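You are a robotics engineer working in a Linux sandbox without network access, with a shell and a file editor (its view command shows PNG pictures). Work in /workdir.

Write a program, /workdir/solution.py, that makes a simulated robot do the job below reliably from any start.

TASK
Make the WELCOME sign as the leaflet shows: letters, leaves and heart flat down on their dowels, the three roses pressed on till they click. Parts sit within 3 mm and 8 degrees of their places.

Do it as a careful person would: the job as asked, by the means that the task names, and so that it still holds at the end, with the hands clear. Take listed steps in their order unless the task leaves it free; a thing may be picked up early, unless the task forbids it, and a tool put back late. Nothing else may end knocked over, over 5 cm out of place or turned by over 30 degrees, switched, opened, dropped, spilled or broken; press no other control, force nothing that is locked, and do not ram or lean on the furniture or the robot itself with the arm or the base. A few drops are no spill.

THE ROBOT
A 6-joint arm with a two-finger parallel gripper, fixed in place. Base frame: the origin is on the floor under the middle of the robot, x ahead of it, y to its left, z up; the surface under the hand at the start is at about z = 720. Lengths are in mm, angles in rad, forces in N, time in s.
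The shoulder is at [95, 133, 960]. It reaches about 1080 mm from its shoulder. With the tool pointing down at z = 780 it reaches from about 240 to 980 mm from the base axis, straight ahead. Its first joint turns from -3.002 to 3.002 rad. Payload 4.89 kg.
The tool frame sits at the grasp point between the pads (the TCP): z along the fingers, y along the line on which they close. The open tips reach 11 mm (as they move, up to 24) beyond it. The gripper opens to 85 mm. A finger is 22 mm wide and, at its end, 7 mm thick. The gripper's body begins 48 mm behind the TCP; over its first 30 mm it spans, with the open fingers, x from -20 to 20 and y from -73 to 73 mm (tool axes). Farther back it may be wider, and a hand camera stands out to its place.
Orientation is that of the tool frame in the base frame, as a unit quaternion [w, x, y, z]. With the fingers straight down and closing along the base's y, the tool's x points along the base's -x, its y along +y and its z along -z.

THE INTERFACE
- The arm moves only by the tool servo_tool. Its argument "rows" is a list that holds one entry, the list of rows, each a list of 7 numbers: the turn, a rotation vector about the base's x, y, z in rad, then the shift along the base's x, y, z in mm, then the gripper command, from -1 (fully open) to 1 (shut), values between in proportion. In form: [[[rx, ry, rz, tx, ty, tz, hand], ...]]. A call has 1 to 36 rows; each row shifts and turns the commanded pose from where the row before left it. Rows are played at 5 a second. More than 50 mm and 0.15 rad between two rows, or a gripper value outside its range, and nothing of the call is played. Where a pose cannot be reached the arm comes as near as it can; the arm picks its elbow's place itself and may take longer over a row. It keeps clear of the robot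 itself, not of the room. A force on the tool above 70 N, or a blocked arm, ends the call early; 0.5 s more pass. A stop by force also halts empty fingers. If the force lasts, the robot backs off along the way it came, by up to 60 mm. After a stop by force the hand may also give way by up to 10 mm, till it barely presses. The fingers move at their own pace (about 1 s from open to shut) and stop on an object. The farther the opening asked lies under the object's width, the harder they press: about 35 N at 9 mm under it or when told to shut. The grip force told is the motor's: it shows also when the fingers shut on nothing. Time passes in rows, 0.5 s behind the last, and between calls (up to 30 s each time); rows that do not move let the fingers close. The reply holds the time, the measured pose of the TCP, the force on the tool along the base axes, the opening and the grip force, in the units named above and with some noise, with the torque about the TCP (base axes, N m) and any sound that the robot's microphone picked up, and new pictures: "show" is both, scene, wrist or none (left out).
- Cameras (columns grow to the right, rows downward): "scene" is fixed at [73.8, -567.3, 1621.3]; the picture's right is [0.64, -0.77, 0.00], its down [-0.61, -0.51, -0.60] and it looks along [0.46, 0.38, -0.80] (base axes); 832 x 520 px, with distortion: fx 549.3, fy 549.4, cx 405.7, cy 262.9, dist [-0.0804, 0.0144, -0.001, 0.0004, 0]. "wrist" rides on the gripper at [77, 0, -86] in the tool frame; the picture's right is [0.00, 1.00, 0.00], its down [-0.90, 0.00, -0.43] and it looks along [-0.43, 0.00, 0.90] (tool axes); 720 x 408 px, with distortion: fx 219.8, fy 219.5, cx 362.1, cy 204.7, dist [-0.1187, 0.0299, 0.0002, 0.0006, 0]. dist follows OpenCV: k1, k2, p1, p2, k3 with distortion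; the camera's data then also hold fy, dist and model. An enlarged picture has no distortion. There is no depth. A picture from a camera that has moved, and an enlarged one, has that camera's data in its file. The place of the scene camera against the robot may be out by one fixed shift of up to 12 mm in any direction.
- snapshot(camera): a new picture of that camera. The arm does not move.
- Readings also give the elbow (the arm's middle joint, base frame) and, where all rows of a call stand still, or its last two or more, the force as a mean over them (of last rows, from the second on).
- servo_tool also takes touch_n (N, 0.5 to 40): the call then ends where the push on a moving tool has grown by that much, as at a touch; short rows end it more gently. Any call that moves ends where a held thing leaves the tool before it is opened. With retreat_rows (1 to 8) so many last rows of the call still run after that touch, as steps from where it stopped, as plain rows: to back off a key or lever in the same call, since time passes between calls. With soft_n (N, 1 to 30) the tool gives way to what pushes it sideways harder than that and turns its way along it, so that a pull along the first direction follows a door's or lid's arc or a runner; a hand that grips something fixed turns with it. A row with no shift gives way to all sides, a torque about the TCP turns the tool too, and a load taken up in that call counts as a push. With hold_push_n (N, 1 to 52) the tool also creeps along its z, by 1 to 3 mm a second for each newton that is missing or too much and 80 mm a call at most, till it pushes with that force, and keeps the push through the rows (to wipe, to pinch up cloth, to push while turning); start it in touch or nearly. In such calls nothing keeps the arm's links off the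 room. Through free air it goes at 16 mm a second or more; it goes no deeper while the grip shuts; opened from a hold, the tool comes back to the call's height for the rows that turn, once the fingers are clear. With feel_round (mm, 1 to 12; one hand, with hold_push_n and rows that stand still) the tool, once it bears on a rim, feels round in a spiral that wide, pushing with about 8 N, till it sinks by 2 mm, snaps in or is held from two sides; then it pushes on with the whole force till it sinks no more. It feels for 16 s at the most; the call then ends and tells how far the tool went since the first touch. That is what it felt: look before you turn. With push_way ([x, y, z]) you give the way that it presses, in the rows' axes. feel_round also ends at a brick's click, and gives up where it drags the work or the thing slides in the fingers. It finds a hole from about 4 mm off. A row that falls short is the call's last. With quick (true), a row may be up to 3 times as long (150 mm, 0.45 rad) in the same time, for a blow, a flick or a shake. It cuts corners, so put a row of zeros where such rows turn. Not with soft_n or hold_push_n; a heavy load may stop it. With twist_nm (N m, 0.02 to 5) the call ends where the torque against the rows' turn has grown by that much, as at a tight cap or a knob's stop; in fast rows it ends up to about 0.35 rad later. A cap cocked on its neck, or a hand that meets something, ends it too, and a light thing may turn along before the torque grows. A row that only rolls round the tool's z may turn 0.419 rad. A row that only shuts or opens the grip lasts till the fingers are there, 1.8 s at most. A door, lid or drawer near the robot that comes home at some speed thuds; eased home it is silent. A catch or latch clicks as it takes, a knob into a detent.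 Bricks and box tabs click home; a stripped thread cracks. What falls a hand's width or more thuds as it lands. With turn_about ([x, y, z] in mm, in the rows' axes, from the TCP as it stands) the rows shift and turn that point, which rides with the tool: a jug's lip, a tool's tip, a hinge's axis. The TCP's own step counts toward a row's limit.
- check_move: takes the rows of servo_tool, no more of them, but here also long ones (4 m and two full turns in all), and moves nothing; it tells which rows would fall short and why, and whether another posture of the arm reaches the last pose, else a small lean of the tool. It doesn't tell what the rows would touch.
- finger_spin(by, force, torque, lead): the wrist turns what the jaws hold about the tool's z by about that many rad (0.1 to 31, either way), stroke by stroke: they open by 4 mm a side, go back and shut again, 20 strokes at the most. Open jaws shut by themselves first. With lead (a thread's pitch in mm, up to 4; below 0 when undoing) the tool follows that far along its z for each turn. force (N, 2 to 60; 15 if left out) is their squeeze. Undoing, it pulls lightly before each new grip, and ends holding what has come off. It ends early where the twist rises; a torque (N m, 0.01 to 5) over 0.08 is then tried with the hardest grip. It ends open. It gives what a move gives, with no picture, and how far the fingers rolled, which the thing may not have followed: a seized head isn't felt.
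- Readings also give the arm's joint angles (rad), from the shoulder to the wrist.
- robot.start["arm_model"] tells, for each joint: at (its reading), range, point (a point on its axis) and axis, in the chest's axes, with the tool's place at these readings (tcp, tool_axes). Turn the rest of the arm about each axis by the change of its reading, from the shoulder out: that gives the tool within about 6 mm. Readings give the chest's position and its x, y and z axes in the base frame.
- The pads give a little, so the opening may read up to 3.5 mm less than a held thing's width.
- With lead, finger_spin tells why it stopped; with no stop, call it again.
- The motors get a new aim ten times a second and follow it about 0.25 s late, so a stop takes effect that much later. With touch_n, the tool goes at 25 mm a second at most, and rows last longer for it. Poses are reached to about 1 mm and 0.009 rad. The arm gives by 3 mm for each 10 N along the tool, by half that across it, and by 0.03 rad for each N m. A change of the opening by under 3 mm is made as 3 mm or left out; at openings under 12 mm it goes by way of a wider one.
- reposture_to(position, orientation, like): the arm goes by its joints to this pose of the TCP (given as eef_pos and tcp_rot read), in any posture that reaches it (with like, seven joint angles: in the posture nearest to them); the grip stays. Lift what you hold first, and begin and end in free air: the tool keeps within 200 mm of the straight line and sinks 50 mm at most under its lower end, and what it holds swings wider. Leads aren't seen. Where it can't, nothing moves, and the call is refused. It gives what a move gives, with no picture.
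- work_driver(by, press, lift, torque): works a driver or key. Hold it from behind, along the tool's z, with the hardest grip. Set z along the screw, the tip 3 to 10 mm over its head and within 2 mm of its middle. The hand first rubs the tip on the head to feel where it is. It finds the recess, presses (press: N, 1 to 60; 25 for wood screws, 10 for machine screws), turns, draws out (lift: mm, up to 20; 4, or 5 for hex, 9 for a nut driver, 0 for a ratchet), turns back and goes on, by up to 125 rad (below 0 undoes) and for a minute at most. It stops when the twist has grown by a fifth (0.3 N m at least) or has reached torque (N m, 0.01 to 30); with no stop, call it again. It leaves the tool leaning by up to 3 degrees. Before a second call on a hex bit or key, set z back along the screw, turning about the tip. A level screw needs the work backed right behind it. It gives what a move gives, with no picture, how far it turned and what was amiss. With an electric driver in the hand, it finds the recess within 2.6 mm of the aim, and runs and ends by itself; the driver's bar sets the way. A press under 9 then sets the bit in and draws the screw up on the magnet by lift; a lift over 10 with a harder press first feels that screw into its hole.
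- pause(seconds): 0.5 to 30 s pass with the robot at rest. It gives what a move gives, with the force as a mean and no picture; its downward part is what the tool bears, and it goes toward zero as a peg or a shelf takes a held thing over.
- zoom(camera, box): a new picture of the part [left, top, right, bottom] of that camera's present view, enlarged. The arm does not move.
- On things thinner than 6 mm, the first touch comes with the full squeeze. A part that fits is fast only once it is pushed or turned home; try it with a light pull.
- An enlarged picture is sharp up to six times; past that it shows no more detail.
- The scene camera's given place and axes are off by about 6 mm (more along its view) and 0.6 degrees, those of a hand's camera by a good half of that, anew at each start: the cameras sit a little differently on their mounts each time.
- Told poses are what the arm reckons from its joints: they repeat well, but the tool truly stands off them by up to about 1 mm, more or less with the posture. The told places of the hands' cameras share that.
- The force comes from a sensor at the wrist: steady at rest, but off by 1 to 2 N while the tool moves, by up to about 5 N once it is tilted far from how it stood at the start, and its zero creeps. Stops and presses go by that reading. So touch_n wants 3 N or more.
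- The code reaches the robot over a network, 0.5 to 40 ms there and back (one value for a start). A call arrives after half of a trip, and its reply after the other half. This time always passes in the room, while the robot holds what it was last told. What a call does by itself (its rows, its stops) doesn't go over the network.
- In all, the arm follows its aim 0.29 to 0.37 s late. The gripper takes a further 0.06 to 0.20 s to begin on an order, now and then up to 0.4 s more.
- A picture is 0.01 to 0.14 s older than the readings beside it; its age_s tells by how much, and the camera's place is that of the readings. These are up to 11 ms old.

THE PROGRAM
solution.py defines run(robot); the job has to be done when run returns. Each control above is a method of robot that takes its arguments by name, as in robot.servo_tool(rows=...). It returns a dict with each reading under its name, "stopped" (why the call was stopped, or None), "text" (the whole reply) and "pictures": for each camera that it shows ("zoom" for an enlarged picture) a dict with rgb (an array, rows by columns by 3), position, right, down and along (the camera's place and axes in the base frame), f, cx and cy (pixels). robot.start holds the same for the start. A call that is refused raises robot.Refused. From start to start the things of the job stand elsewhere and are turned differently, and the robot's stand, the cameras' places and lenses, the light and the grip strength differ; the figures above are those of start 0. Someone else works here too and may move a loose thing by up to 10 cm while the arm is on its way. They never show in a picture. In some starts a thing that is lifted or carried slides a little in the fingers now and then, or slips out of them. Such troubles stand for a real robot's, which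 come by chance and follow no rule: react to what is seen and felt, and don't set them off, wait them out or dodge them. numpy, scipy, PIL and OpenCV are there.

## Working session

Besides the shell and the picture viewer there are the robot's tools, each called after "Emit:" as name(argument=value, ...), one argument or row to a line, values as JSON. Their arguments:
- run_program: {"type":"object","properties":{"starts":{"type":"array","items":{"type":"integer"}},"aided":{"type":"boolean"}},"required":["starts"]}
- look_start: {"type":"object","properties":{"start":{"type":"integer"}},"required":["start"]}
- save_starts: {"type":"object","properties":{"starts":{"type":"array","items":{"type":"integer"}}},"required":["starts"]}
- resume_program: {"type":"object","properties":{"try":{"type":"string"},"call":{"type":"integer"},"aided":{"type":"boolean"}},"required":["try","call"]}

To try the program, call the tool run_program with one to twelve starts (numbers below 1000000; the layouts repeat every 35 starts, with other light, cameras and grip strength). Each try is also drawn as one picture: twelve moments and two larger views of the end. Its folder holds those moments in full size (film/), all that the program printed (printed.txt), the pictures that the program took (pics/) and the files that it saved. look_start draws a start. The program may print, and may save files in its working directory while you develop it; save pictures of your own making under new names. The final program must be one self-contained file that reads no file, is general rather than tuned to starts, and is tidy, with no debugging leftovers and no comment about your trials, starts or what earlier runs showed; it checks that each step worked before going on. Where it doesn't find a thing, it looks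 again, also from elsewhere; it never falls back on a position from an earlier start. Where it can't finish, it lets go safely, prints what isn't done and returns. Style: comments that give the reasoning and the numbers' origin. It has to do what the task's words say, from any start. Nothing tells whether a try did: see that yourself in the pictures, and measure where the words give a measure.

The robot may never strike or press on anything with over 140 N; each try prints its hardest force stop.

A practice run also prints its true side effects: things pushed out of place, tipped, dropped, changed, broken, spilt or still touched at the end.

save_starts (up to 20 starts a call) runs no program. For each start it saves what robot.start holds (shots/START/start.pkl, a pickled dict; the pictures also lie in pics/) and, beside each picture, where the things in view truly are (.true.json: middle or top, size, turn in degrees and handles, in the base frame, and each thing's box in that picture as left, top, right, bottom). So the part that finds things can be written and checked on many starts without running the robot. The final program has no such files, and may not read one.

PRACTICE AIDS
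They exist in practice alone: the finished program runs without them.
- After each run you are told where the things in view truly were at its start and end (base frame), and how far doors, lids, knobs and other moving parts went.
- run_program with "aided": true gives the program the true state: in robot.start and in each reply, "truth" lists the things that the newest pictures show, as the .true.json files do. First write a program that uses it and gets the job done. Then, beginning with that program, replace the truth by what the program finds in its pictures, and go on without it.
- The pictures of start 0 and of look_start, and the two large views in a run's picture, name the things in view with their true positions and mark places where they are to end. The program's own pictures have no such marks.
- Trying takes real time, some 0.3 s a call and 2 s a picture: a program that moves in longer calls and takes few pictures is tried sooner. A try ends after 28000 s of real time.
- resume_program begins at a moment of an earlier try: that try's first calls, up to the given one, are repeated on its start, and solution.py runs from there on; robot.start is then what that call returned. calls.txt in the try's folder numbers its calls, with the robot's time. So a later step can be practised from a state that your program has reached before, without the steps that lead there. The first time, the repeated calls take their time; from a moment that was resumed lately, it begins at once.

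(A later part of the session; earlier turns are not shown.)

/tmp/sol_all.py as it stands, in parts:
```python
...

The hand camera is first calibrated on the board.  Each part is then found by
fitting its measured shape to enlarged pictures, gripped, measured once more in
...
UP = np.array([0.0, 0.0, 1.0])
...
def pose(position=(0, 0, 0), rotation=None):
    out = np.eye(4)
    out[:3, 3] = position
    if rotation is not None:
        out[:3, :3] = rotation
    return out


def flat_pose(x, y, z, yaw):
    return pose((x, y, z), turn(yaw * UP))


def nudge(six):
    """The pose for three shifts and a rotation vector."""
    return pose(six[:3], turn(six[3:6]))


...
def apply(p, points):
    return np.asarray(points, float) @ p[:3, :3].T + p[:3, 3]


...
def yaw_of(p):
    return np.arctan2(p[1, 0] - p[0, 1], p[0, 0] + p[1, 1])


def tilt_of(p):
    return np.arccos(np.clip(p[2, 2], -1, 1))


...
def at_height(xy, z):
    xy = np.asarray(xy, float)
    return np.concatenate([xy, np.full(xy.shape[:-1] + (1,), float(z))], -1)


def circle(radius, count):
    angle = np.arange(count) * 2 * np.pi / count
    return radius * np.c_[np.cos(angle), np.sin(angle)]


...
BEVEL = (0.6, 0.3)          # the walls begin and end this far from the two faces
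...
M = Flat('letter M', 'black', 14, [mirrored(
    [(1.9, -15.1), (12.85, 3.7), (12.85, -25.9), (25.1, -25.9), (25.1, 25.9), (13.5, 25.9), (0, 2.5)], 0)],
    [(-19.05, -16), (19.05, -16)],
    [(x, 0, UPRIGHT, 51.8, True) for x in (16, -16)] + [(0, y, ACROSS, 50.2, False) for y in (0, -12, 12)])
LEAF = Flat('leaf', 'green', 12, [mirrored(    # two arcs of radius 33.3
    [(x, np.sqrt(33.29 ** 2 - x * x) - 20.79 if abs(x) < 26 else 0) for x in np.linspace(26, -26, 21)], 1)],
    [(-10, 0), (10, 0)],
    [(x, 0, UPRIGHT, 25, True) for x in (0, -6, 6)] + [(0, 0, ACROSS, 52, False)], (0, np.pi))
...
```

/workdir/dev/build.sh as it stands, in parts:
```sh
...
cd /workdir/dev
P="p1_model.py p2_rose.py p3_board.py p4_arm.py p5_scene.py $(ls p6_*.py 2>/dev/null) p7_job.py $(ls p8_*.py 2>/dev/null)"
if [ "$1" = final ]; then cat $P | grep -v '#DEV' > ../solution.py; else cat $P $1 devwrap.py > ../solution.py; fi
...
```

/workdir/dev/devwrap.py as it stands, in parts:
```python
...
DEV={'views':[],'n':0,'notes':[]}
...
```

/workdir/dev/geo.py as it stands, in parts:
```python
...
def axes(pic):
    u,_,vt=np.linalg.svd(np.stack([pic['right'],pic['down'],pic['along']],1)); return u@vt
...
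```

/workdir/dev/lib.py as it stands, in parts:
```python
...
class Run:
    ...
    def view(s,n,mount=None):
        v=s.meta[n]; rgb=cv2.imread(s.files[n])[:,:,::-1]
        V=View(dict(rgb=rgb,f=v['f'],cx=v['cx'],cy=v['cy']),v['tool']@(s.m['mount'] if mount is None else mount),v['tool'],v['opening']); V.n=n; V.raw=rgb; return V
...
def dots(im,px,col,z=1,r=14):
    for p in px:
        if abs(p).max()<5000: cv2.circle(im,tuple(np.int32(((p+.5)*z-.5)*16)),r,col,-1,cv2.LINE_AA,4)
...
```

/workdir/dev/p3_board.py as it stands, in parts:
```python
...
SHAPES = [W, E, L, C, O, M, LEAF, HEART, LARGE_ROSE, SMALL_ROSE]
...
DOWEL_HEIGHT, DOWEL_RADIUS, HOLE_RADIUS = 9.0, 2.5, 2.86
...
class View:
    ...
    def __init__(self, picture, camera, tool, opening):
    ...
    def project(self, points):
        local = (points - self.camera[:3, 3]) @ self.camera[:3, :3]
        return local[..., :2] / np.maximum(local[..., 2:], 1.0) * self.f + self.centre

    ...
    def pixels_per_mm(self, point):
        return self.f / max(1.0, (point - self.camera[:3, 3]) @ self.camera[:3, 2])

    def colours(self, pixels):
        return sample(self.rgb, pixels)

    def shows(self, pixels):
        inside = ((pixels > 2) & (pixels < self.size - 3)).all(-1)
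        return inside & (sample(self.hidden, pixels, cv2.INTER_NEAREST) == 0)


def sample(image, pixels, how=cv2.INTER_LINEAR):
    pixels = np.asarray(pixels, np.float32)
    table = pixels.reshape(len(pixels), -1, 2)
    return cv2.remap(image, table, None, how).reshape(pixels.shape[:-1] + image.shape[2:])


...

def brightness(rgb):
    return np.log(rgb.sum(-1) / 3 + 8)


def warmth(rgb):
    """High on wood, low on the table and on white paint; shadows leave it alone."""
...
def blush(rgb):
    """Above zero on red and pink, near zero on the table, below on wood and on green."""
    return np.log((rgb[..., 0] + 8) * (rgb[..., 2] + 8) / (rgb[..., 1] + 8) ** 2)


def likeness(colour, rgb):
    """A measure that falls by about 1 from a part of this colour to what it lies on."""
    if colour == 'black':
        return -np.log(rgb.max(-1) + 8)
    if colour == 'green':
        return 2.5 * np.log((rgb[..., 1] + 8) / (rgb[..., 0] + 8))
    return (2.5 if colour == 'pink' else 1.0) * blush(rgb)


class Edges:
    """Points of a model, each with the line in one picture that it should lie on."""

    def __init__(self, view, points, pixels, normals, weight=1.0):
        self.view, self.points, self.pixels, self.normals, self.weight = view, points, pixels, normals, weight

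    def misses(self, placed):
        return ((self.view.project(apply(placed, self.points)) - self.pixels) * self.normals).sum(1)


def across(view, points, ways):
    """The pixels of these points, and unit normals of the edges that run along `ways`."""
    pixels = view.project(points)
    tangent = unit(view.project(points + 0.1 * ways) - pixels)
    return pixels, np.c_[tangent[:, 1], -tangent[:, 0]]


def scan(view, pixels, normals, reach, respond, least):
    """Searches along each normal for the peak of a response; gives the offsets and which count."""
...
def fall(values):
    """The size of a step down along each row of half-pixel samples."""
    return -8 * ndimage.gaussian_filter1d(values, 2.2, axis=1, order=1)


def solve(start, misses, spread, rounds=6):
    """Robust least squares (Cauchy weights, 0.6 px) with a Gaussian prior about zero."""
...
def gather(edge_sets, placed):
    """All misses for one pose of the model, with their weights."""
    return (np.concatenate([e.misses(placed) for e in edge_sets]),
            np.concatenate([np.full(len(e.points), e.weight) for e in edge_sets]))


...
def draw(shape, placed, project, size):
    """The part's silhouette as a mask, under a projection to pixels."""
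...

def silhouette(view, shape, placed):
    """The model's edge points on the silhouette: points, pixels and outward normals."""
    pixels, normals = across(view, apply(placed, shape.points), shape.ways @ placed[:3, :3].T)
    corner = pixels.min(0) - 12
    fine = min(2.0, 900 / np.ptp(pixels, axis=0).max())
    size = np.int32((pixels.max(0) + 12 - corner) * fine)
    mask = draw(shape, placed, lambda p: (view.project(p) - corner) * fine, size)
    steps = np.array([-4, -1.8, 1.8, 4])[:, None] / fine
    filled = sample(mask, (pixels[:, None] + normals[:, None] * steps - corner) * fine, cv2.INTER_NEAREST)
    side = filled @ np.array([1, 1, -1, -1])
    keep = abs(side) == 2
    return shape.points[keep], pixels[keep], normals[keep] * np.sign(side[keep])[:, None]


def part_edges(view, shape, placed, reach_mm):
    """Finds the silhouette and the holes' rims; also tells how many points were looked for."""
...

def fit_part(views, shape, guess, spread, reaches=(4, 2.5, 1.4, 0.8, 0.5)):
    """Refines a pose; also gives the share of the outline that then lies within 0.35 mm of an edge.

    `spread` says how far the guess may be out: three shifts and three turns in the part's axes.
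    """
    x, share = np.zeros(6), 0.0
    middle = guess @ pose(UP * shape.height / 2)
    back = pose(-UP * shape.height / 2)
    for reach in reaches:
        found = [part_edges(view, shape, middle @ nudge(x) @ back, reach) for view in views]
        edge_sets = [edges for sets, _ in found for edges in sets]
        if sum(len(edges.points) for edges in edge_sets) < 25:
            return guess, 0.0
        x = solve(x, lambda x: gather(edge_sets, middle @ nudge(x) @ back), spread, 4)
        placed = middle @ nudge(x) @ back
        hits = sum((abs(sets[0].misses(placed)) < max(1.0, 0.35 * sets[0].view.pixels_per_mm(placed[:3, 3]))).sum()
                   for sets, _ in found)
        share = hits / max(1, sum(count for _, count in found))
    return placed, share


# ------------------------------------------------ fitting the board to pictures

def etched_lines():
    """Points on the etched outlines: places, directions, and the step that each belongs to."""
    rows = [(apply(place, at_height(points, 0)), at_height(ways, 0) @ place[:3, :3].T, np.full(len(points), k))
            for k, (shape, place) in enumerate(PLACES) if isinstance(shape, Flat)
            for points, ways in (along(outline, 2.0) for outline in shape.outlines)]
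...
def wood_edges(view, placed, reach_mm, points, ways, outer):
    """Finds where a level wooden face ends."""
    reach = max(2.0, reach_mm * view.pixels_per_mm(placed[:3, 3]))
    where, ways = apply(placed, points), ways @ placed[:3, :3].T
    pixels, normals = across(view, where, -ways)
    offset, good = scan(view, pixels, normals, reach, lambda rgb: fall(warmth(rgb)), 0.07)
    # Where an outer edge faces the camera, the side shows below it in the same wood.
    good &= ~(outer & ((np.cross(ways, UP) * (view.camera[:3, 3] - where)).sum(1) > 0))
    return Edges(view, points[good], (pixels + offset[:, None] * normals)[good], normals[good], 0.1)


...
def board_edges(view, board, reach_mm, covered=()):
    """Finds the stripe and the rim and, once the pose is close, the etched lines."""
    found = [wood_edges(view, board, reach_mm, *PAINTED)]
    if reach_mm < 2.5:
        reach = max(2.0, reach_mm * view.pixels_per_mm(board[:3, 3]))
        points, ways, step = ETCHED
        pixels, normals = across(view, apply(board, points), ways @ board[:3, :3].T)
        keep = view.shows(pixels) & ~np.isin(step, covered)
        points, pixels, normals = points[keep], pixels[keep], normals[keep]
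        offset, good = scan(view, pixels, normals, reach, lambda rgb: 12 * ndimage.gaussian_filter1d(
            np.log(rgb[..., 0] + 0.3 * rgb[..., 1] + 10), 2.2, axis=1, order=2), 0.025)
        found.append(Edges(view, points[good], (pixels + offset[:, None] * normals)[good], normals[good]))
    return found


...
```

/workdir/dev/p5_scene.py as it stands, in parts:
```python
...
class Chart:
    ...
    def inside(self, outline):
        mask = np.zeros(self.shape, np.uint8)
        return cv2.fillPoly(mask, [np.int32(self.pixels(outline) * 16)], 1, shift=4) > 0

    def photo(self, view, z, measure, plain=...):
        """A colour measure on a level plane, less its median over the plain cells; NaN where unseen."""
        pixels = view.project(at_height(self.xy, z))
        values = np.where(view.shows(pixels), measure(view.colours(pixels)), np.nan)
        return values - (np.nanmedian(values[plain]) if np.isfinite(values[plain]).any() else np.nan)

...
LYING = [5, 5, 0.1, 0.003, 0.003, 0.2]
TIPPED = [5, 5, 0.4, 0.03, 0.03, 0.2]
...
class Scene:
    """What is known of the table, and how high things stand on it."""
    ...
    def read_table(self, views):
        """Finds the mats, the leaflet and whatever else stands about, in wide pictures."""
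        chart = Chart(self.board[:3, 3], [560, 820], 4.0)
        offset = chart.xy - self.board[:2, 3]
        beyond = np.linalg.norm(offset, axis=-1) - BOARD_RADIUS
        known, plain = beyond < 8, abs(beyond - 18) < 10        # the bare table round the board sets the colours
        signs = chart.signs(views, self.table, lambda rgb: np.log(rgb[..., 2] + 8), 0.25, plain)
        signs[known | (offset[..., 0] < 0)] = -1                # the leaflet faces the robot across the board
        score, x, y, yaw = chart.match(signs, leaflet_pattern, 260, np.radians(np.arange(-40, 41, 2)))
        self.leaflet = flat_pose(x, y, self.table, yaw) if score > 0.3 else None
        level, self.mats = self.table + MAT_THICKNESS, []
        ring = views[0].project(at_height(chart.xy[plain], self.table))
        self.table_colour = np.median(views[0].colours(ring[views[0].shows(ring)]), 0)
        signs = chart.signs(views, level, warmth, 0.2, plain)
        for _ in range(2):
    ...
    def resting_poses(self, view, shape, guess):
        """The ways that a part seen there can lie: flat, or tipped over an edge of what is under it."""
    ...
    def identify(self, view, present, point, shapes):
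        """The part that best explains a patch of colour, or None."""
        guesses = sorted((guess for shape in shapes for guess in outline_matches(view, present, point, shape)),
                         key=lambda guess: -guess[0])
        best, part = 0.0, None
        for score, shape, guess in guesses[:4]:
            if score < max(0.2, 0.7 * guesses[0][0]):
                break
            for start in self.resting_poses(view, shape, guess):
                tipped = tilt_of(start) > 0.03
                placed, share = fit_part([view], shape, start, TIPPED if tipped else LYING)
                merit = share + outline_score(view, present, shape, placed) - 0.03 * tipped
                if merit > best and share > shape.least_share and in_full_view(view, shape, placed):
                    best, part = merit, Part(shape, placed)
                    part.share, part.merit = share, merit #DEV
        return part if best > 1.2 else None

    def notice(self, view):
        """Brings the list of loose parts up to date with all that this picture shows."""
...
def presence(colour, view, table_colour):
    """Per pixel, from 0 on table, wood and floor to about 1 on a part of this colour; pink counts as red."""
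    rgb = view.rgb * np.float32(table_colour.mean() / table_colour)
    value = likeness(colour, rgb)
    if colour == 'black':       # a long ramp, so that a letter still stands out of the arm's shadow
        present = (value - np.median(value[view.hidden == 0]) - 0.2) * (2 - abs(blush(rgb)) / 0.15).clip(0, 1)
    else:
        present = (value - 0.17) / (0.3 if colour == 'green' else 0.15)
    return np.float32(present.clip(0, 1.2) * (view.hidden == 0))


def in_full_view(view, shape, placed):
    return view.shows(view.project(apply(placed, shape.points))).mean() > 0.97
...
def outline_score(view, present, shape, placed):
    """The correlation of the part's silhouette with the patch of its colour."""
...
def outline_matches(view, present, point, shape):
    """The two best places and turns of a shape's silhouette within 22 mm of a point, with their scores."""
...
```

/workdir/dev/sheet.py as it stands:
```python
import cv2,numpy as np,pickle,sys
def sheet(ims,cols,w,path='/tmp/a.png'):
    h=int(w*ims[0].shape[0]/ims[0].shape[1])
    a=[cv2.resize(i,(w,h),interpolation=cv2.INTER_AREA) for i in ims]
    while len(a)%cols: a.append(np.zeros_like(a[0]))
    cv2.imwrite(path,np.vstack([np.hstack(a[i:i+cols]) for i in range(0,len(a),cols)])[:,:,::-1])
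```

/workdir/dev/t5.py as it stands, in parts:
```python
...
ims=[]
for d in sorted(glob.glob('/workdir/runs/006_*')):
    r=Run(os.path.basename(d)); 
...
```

```bash
cd /workdir/dev; cat > t9.py <<'E'
from lib import *
for d in sorted(glob.glob('/workdir/runs/006_*'))[:4]:
    r=Run(os.path.basename(d))
    vs=[r.view(n) for n,v in r.meta.items() if v['f']>260 and v['tag']=='calibrate']
    f0=[v.f for v in vs]; c0=[v.centre.copy() for v in vs]; B=r.m['board']; M=r.m['mount']
    def setup(x):
        for v,f,c in zip(vs,f0,c0): v.camera=v.tool@M@nudge(x[6:12]); v.f=f*(1+x[12:14]); v.centre=c+x[14:16]
    def misses(x): setup(x); return gather(es,B@nudge(x[:6]))
    x=np.zeros(16)
    for reach in (2,1.2,.8):
        for v,f,c in zip(vs,f0,c0): v.camera=v.tool@M; v.f=f; v.centre=c
        es=[e for v in vs for e in board_edges(v,B,reach)]
        x=solve(x,misses,[20,20,20,.01,.01,.1,4,4,4,.01,.01,.01,.02,.02,5,5],4)
    m,w=misses(x)
    print(r.start,'med %.3f'%np.median(abs(m[w==1])),'board',x[:3],np.degrees(x[3:6]),'mount',x[6:9],np.degrees(x[9:12]),'f%',100*x[12:14],'c',x[14:])
print(open(r.files[list(r.files)[3]].replace('.png','.json')).read())
E
python3 t9.py
cat > t10.py <<'E'
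from lib import *
def go(s,k,xy):
    r=Run(f'006_start{s}')
    wide=[r.view(n) for n,v in r.meta.items() if v['f']<260 and v['tag']!='spot_board'][:9]
    sc=Scene(r.m['board']); sc.read_table(wide)
    v=[r.view(n) for n,v in r.meta.items() if v['f']>260 and v['tag'] in('run','survey')][k]
    col='green' if s==1 else 'black'
    pr=presence(col,v,sc.table_colour); pt=np.array([*xy,727.])
    print(s,sc.table_colour,v.colours(v.project(pt+7*UP)[None]))
    gs=sorted((g for sh in SHAPES if sh.colour==col for g in outline_matches(v,pr,pt,sh)),key=lambda g:-g[0])[:4]
    for sc_,sh,g in gs:
        for st in sc.resting_poses(v,sh,g):
            P,share=fit_part([v],sh,st,TIPPED if tilt_of(st)>.03 else LYING)
            print('  ',sh.name,'%.2f'%sc_,'start',st[:3,3],'%.0f %.0f'%(np.degrees(yaw_of(st)),np.degrees(tilt_of(st))),'->',P[:3,3],'%.0f %.0f share %.2f out %.2f'%(np.degrees(yaw_of(P)),np.degrees(tilt_of(P)),share,outline_score(v,pr,sh,P)))
go(1,0,(587,-558)); go(2,3,(747,83)); go(2,3,(764,226))
E
python3 t10.py
```

```text
1 med 0.126 board [ 0.05 -0.01  0.15] [ 0.02 -0.13 -0.07] mount [-0.06 -0.26  0.57] [ 0.13 -0.04  0.06] f% [-0.1  -0.18] c [-0.26 -1.38]
11 med 0.172 board [-0.01 -0.01  0.06] [-0.01 -0.24  0.  ] mount [-0.01  0.25 -0.13] [0.07 0.01 0.  ] f% [ 0.15 -0.03] c [ 0.05 -0.36]
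2 med 0.128 board [ 0.02 -0.01  0.06] [ 0.15 -0.09 -0.04] mount [-0.07 -0.14  0.06] [ 0.08 -0.03  0.03] f% [ 0.07 -0.01] c [-0.28 -0.83]
3 med 0.138 board [-0.03 -0.01  0.09] [-0.01 -0.07  0.04] mount [ 0.05 -0.04  0.32] [ 0.08  0.02 -0.04] f% [-0.03 -0.16] c [ 0.13 -0.76]
{"position": [634.9, 335.7, 1043.0], "right": [-0.0054, 1.0, 0.0029], "down": [0.9025, 0.0037, 0.4308], "along": [0.4307, 0.005, -0.9025], "f": 389.2, "cx": 361.1, "cy": 347.0, "age_s": 0.037}
1 [225.49 195.74 152.06] [[122.25 141.32  90.96]]
   leaf 1.00 start [ 586.9  -558.89  728.72] 15 0 -> [ 586.99 -558.3   728.73] 21 0 share 0.51 out 0.90
2 [180.22 147.18 117.63] [[39.49 34.86 34.18]]
   letter M 0.48 start [748.38  85.75 727.4 ] -120 11 -> [748.03  82.71 727.37] -120 13 share 0.36 out 0.50
   letter M 0.48 start [749.84  83.55 720.41] -120 0 -> [747.56  80.78 720.45] -116 0 share 0.49 out 0.55
   letter W 0.47 start [748.23  92.74 727.28] 60 12 -> [749.27  92.44 727.23] 55 9 share 0.23 out 0.50
   letter W 0.47 start [749.8   90.73 720.41] 60 0 -> [750.94  89.28 720.42] 56 0 share 0.28 out 0.52
   letter M 0.44 start [747.4   84.99 727.61] 60 12 -> [746.5   82.12 727.3 ] 64 12 share 0.56 out 0.53
   letter M 0.44 start [748.91  82.65 720.41] 60 0 -> [747.42  80.58 720.45] 64 0 share 0.40 out 0.54
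   letter L 0.40 start [750.43  99.36 726.49] -135 13 -> [753.39  98.65 725.87] -139 14 share 0.16 out 0.46
   letter L 0.40 start [750.06  98.37 726.78] -135 12 -> [751.24  98.25 726.6 ] -135 10 share 0.18 out 0.47
   letter L 0.40 start [751.64  96.66 720.41] -135 0 -> [753.26  96.75 720.41] -136 0 share 0.17 out 0.48
2 [180.22 147.18 117.63] [[20.59 18.15 16.49]]
   letter M 0.43 start [765.88 226.52 725.54] 150 9 -> [766.06 227.47 725.66] 156 8 share 0.25 out 0.54
   letter M 0.43 start [767.28 227.06 720.41] 150 0 -> [767.33 227.42 720.43] 155 0 share 0.14 out 0.51
   letter W 0.42 start [766.86 219.46 725.25] 135 9 -> [764.34 220.42 725.69] 135 9 share 0.14 out 0.47
   letter W 0.42 start [768.28 219.94 720.41] 135 0 -> [766.6  218.73 720.41] 140 0 share 0.13 out 0.48
   letter W 0.41 start [762.09 226.13 726.09] -30 9 -> [758.82 221.48 726.57] -34 11 share 0.21 out 0.49
   letter W 0.41 start [762.12 224.28 727.87] -30 15 -> [759.4  219.18 729.57] -37 16 share 0.21 out 0.47
   letter W 0.41 start [761.54 227.18 727.81] -30 17 -> [759.73 223.79 727.7 ] -33 14 share 0.16 out 0.55
   letter W 0.41 start [763.47 226.81 720.41] -30 0 -> [764.19 225.35 720.41] -31 0 share 0.11 out 0.51
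   letter E 0.41 start [763.92 224.19 725.61] 60 9 -> [764.02 224.72 724.87] 64 9 share 0.64 out 0.65
   letter E 0.41 start [763.58 221.68 728.55] 60 22 -> [763.56 222.01 727.51] 63 25 share 0.57 out 0.67
   letter E 0.41 start [763.75 223.06 726.65] 60 13 -> [764.13 224.3  725.56] 63 8 share 0.62 out 0.64
   letter E 0.41 start [765.38 224.89 720.41] 60 0 -> [765.46 224.85 720.45] 63 0 share 0.53 out 0.63
```

```bash
cd /workdir/dev; python3 - <<'E'
s=open('p5_scene.py').read()
s=s.replace("""        known, plain = beyond < 8, abs(beyond - 18) < 10        # the bare table round the board sets the colours
""","""        known, plain = beyond < 8, abs(beyond - 35) < 25
        # The least wooden half of a ring round the board is bare table, and sets the colours.
        warmest = np.fmax.reduce([chart.photo(view, self.table, warmth, plain) for view in views])
        plain &= warmest < np.nanmedian(warmest[plain])
""")
open('p5_scene.py','w').write(s)
s=open('p3_board.py').read()
a=s.index("def fit_part("); b=s.index("# ------------------------------------------------ fitting the board")
s=s[:a]+'''def fit_part(views, shape, guess, spread, reaches=(4, 2.5, 1.4, 0.8, 0.5)):
    """Refines a pose; also gives the share of the outline that then lies within 0.35 mm of an edge.

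    `spread` says how far the guess may be out: three shifts and three turns in the part's axes.
    A seventh unknown is how many pixels the bright ground bleeds into the part all round.
    """
    def placed(x):
        return guess @ pose(UP * shape.height / 2) @ nudge(x) @ pose(-UP * shape.height / 2)

    def misses(x):
        left, weight = gather(edge_sets, placed(x))
        return left - x[6] * (weight == 1), weight

    x = np.zeros(7)
    for reach in reaches:
        found = [part_edges(view, shape, placed(x), reach) for view in views]
        edge_sets = [edges for sets, _ in found for edges in sets]
        if sum(len(edges.points) for edges in edge_sets) < 25:
            return guess, 0.0
        x = solve(x, misses, [*spread, 0.1], 4)
    near = max(1.0, 0.35 * max(view.pixels_per_mm(guess[:3, 3]) for view in views))
    left, weight = misses(x)
    fit_part.bleed = x[6] #DEV
    return placed(x), (abs(left[weight == 1]) < near).sum() / max(1, sum(count for _, count in found))


'''+s[b:]
open('p3_board.py','w').write(s)
E
python3 t7.py 006; python3 t10.py | head -3
```

```text
1 16 7s missing [('wooden leaf', [587.0, -558.0, 735.0], 0)] sr(0.78,1.60,tilt 26); sr(0.72,1.58,tilt 0)
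11 17 8s missing [] BAD leaf 0.98 1.79 d[-2.5  1.9  0.4] yaw2 tilt 0/0; leaf 0.75 1.64; sr(0.86,1.71,tilt 20); sr(0.61,1.47,tilt 0); leaf 0.68 1.52; BAD letter E 0.96 1.77 d[1.9 2.8 0.4] yaw1 tilt 0/0; BAD letter C 0.99 1.82 d[-2.4  1.3  0.4] yaw1 tilt 0/0; BAD letter E 0.83 1.59 d[-1.8 -0.4  1. ] yaw1 tilt 10/0
2 16 9s missing [('wooden letter m', [747.0, 83.0, 734.0], 12)] leaf 0.79 1.60; leaf 0.58 1.35; leaf 0.69 1.51; sr(0.48,1.37,tilt 0); leaf 0.75 1.57; sr(0.67,1.52,tilt 26); letter E 0.65 1.29
3 17 8s missing [] sr(0.87,1.76,tilt 0); BAD leaf 0.97 1.79 d[ 2.3  4.8 -9.3] yaw-0 tilt 0/0; sr(0.72,1.60,tilt 0); letter L 0.79 1.50
5 17 8s missing [] BAD leaf 0.78 1.63 d[-0.1 -1.   0.6] yaw-1 tilt 28/33; leaf 0.76 1.66; sr(0.95,1.84,tilt 0); sr(0.96,1.81,tilt 0); letter L 0.78 1.54
8 16 8s missing [] leaf 0.73 1.63; sr(0.90,1.81,tilt 0); leaf 0.70 1.54
1 [206.18 193.17 171.95] [[122.25 141.32  90.96]]
   leaf 0.82 start [ 587.82 -558.92  728.72] 15 0 -> [ 586.97 -558.38  728.73] 21 0 share 0.53 out 0.83
2 [164.68 147.58 133.23] [[39.49 34.86 34.18]]
```

```bash
cd /workdir/dev; cat >> lib.py <<'E'
def closeup(v,shape,P,half=45,out=480,reach=1.4):
    c=v.project(apply(P,UP*shape.height/2)); h=half*v.pixels_per_mm(P[:3,3]); z=out/2/h
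    A=np.array([[z,0,out/2-z*c[0]],[0,z,out/2-z*c[1]]])
    im=cv2.warpAffine(((v.raw/255.)**.75*255).astype(np.uint8),A,(out,out),flags=cv2.INTER_CUBIC)
    im[cv2.warpAffine(v.hidden,A,(out,out))>0,2]=110
    T=lambda p:p*z+A[:,2]
    dots(im,T(silhouette(v,shape,P)[1]),(0,255,255),1,16)
    for e in part_edges(v,shape,P,reach)[0]: dots(im,T(e.pixels),(255,0,0),1,20)
    return im
E
cat > t10.py <<'E'
from lib import *
ims=[]
for s,k,sh,P in ((1,0,LEAF,flat_pose(586.97,-558.38,728.73,np.radians(21))),(2,3,M,None),(2,0,LEAF,0),(3,1,LEAF,0)):
    r=Run(f'006_start{s}')
    wide=[r.view(n) for n,v in r.meta.items() if v['f']<260 and v['tag']!='spot_board'][:9]
    sc=Scene(r.m['board']); sc.read_table(wide)
    v=[r.view(n) for n,v in r.meta.items() if v['f']>260 and v['tag'] in('run','survey')][k]
    if P is None: P=sc.resting_poses(v,M,flat_pose(746.5,82,727,np.radians(64)))[0]
    if P is 0:
        sc.notice(v); P=min([p for p in sc.loose if p.shape is LEAF],key=lambda p:p.share).pose
    P,share=fit_part([v],sh,P,TIPPED); print(share,fit_part.bleed)
    ims.append(closeup(v,sh,P))
sheet(ims,4,480)
E
python3 t10.py 2>&1 | grep -v -i -e warn -e ' is 0'
```

```text
0.5724137931034483 -0.09196564113012731
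0.5660377358490566 0.03257295981288883
0.559322033898305 0.04905079541042011
0.9145299145299145 -0.05848417351843447
```

View /tmp/a.png

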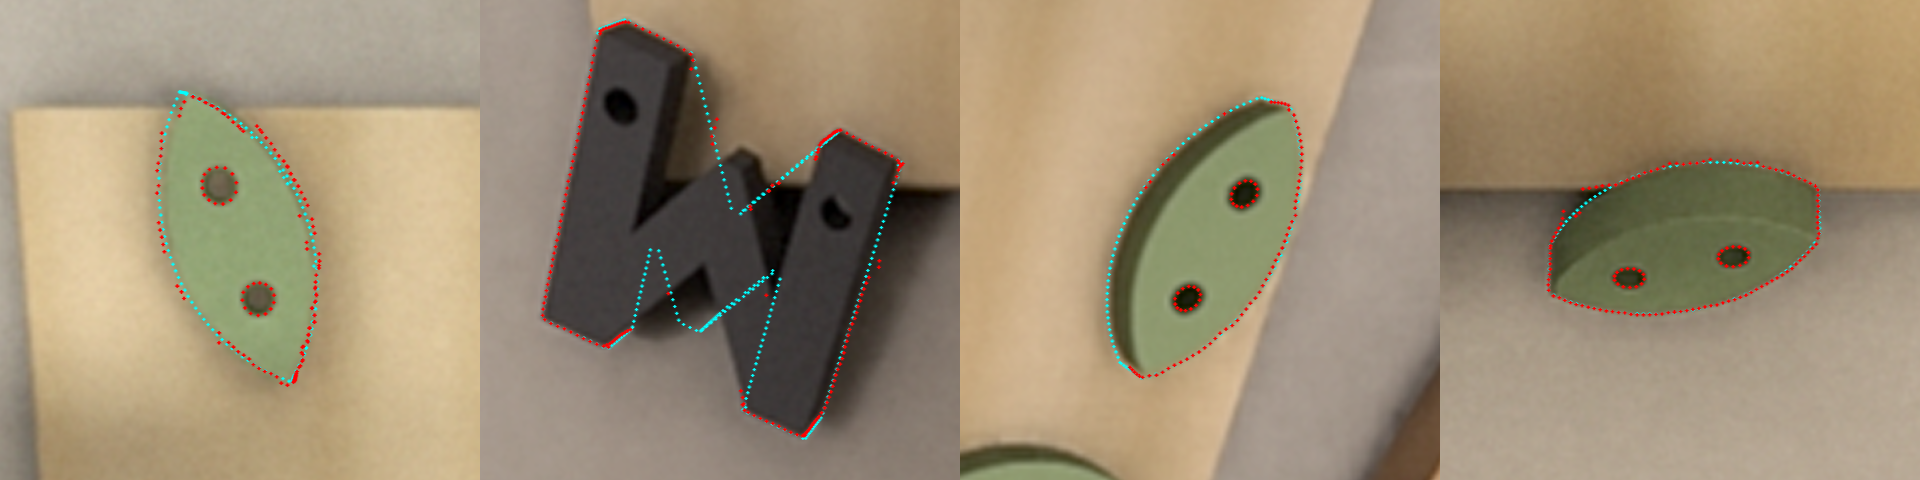

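```bash
cd /workdir/dev; python3 - <<'E'
s=open('p3_board.py').read()
a=s.index("def likeness("); b=s.index("class Edges:")
s=s[:a]+'''# Weights of red, green and blue whose sum falls from a part of that colour to table and wood alike.
# Being linear, they put a blurred edge where it truly is.
OPPONENT = {'black': (-0.4, -0.35, -0.25), 'green': (-2.4, 2.8, -0.6), 'red': (0.8, -1.8, 0.7), 'pink': (1.3, -2.8, 1.3)}


'''+s[b:]
a=s.index("def silhouette("); b=s.index("def fit_part(")
s=s[:a]+'''def visible_edges(view, shape, placed):
    """The model's edge points with their pixels and normals; which are on the silhouette, which well inside."""
    pixels, normals = across(view, apply(placed, shape.points), shape.ways @ placed[:3, :3].T)
    corner = pixels.min(0) - 12
    fine = min(2.0, 900 / np.ptp(pixels, axis=0).max())
    size = np.int32((pixels.max(0) + 12 - corner) * fine)
    mask = draw(shape, placed, lambda p: (view.project(p) - corner) * fine, size)
    steps = np.array([-6, -4 / fine, -1.8 / fine, 1.8 / fine, 4 / fine, 6])[:, None]
    filled = sample(mask, (pixels[:, None] + normals[:, None] * steps - corner) * fine, cv2.INTER_NEAREST)
    side = filled @ np.array([0, 1, 1, -1, -1, 0])
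    # An upright edge seen end on crowds its points together; these are thinned out.
    spacing = np.linalg.norm(view.project(apply(placed, shape.points + shape.ways)) - pixels, axis=1)
    counts = np.diff(np.floor(np.cumsum((1.3 * spacing / view.pixels_per_mm(placed[:3, 3])).clip(0, 1))), prepend=0) > 0
    counts &= view.shows(pixels + 4 * normals) & view.shows(pixels - 4 * normals)
    return pixels, normals * np.where(side < 0, -1, 1)[:, None], counts & (abs(side) == 2), counts & filled.all(1)


def relative(response, rgb):
    return response / (rgb.mean((1, 2))[:, None] + 15)


def any_step(rgb):
    return relative(np.linalg.norm(fall(rgb), axis=2), rgb)


def part_edges(view, shape, placed, reach_mm):
    """Finds the silhouette and, once the pose is close, the holes' rims and the top face's other edges."""
    reach = max(2.0, reach_mm * view.pixels_per_mm(placed[:3, 3]))
    pixels, normals, outer, inner = visible_edges(view, shape, placed)
    at, out = pixels[outer], normals[outer]
    offset, good = scan(view, at, out, reach, lambda rgb: relative(fall(rgb @ OPPONENT[shape.colour]), rgb), 0.07)
    finer, strong = scan(view, at + offset[:, None] * out, out, 2.0, any_step, 0.3)
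    found = [Edges(view, shape.points[outer], at, out, offset + finer * strong, good)]
    if isinstance(shape, Flat) and reach_mm < 2:
        ring = at_height(circle(1, 14), 0)
        rims = np.vstack([at_height(hole, shape.height) + HOLE_RADIUS * ring for hole in shape.holes])
        at, out = across(view, apply(placed, rims), np.tile(np.cross(ring, UP), (2, 1)) @ placed[:3, :3].T)
        seen = view.shows(at)
        found.append(Edges(view, rims[seen], at[seen], out[seen], *scan(view, at[seen], out[seen], reach, any_step, 0.09), 0.7))
        inner &= shape.points[:, 2] > shape.height - BEVEL[1] - 0.01
        at, out = pixels[inner], normals[inner]
        found.append(Edges(view, shape.points[inner], at, out, *scan(view, at, out, reach, any_step, 0.07), 0.3))
    return found


'''+s[b:]
a=s.index("def fit_part("); b=s.index("# ------------------------------------------------ fitting the board")
s=s[:a]+'''def fit_part(views, shape, guess, spread, reaches=(4, 2.5, 1.4, 0.8, 0.5)):
    """Refines a pose; also gives the share of the model's edges that then lie within 0.35 mm of a real one.

    `spread` says how far the guess may be out: three shifts and three turns in the part's axes.
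    """
    def placed(x):
        return guess @ pose(UP * shape.height / 2) @ nudge(x) @ pose(-UP * shape.height / 2)

    x = np.zeros(6)
    for reach in reaches:
        edge_sets = [edges for view in views for edges in part_edges(view, shape, placed(x), reach)]
        if sum(len(edges.points) for edges in edge_sets) < 25:
            return guess, 0.0
        x = solve(x, lambda x: gather(edge_sets, placed(x)), spread, 4)
    hits = [(abs(edges.misses(placed(x))) < max(1.0, 0.35 * edges.view.pixels_per_mm(guess[:3, 3]))).sum()
            for edges in edge_sets]
    return placed(x), sum(hits) / sum(edges.sought for edges in edge_sets)


'''+s[b:]
s=s.replace('''    def __init__(self, view, points, pixels, normals, weight=1.0):
        self.view, self.points, self.pixels, self.normals, self.weight = view, points, pixels, normals, weight
''','''    def __init__(self, view, points, pixels, normals, offset, good, weight=1.0):
        self.view, self.weight, self.sought = view, weight, len(points)
        self.points, self.normals = points[good], normals[good]
        self.pixels = pixels[good] + offset[good, None] * self.normals
''')
s=s.replace("return Edges(view, points[good], (pixels + offset[:, None] * normals)[good], normals[good], 0.1)","return Edges(view, points, pixels, normals, offset, good, 0.1)")
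s=s.replace("found.append(Edges(view, points[good], (pixels + offset[:, None] * normals)[good], normals[good]))","found.append(Edges(view, points, pixels, normals, offset, good))")
s=s.replace('''def brightness(rgb):
    return np.log(rgb.sum(-1) / 3 + 8)


''','')
s=s.replace('''    pixels = np.asarray(pixels, np.float32)
    table =''','''    pixels = np.asarray(pixels, np.float32)
    if not pixels.size:
        return np.zeros(pixels.shape[:-1] + image.shape[2:], image.dtype)
    table =''')
open('p3_board.py','w').write(s)
s=open('p5_scene.py').read()
a=s.index("    value = likeness(colour, rgb)"); b=s.index("    return np.float32(present.clip(0, 1.2)")
s=s[:a]+'''    if colour == 'black':       # a long ramp, so that a letter still stands out of the arm's shadow
        light = np.log(rgb.max(-1) + 8)
        present = (np.median(light[view.hidden == 0]) - light - 0.2).clip(0, 1) * (2 - abs(blush(rgb)) / 0.15).clip(0, 1)
    elif colour == 'green':
        present = (np.log((rgb[..., 1] + 8) / (rgb[..., 0] + 8)) - 0.05) / 0.1
    else:
        present = (blush(rgb) - 0.17) / 0.15
'''+s[b:].replace("present.clip(0, 1.2)","present.clip(0, 1)")
s=s.replace("for score, shape, guess in guesses[:4]:","for score, shape, guess in guesses[:8]:")
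s=s.replace("if score < max(0.2, 0.7 * guesses[0][0]):","if score < max(0.2, 0.7 * guesses[0][0]) or best > 1.7:")
open('p5_scene.py','w').write(s)
s=open('lib.py').read()
s+='''
def silhouette(v,shape,P):
    px,n,o,i=visible_edges(v,shape,P); return shape.points[o],px[o],n[o]
'''
s=s.replace("part_edges(v,shape,P,reach)[0]","part_edges(v,shape,P,reach)")
open('lib.py','w').write(s)
s=open('t10.py').read().replace(",fit_part.bleed","").replace("np.radians(64)","np.radians(-116)").replace("P is 0","isinstance(P,int)")
open('t10.py','w').write(s)
E
python3 t7.py 006; python3 t10.py
```

```text
1 17 8s missing [] sr(0.95,1.79,tilt 27); sr(0.93,1.79,tilt 0)
11 17 8s missing [] BAD leaf 0.99 1.83 d[-2.5  1.9  0.4] yaw2 tilt 0/0; sr(0.93,1.80,tilt 21); sr(0.92,1.79,tilt 0); BAD letter E 0.97 1.81 d[1.9 2.7 0.4] yaw1 tilt 0/0; BAD letter C 0.99 1.85 d[-2.4  1.3  0.4] yaw1 tilt 0/0; letter E 0.78 1.55
2 17 8s missing [] leaf 0.78 1.64; sr(0.83,1.71,tilt 0); sr(0.90,1.76,tilt 28); letter E 0.67 1.27; letter M 0.73 1.30
3 17 9s missing [] sr(0.93,1.83,tilt 0); sr(0.94,1.84,tilt 0)
5 17 8s missing [] sr(0.99,1.88,tilt 0); sr(0.95,1.81,tilt 0); letter L 0.78 1.56
8 16 6s missing [] sr(0.97,1.89,tilt 0)
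0.7897727272727273
0.729050279329609
0.8450704225352113
0.9459459459459459
```

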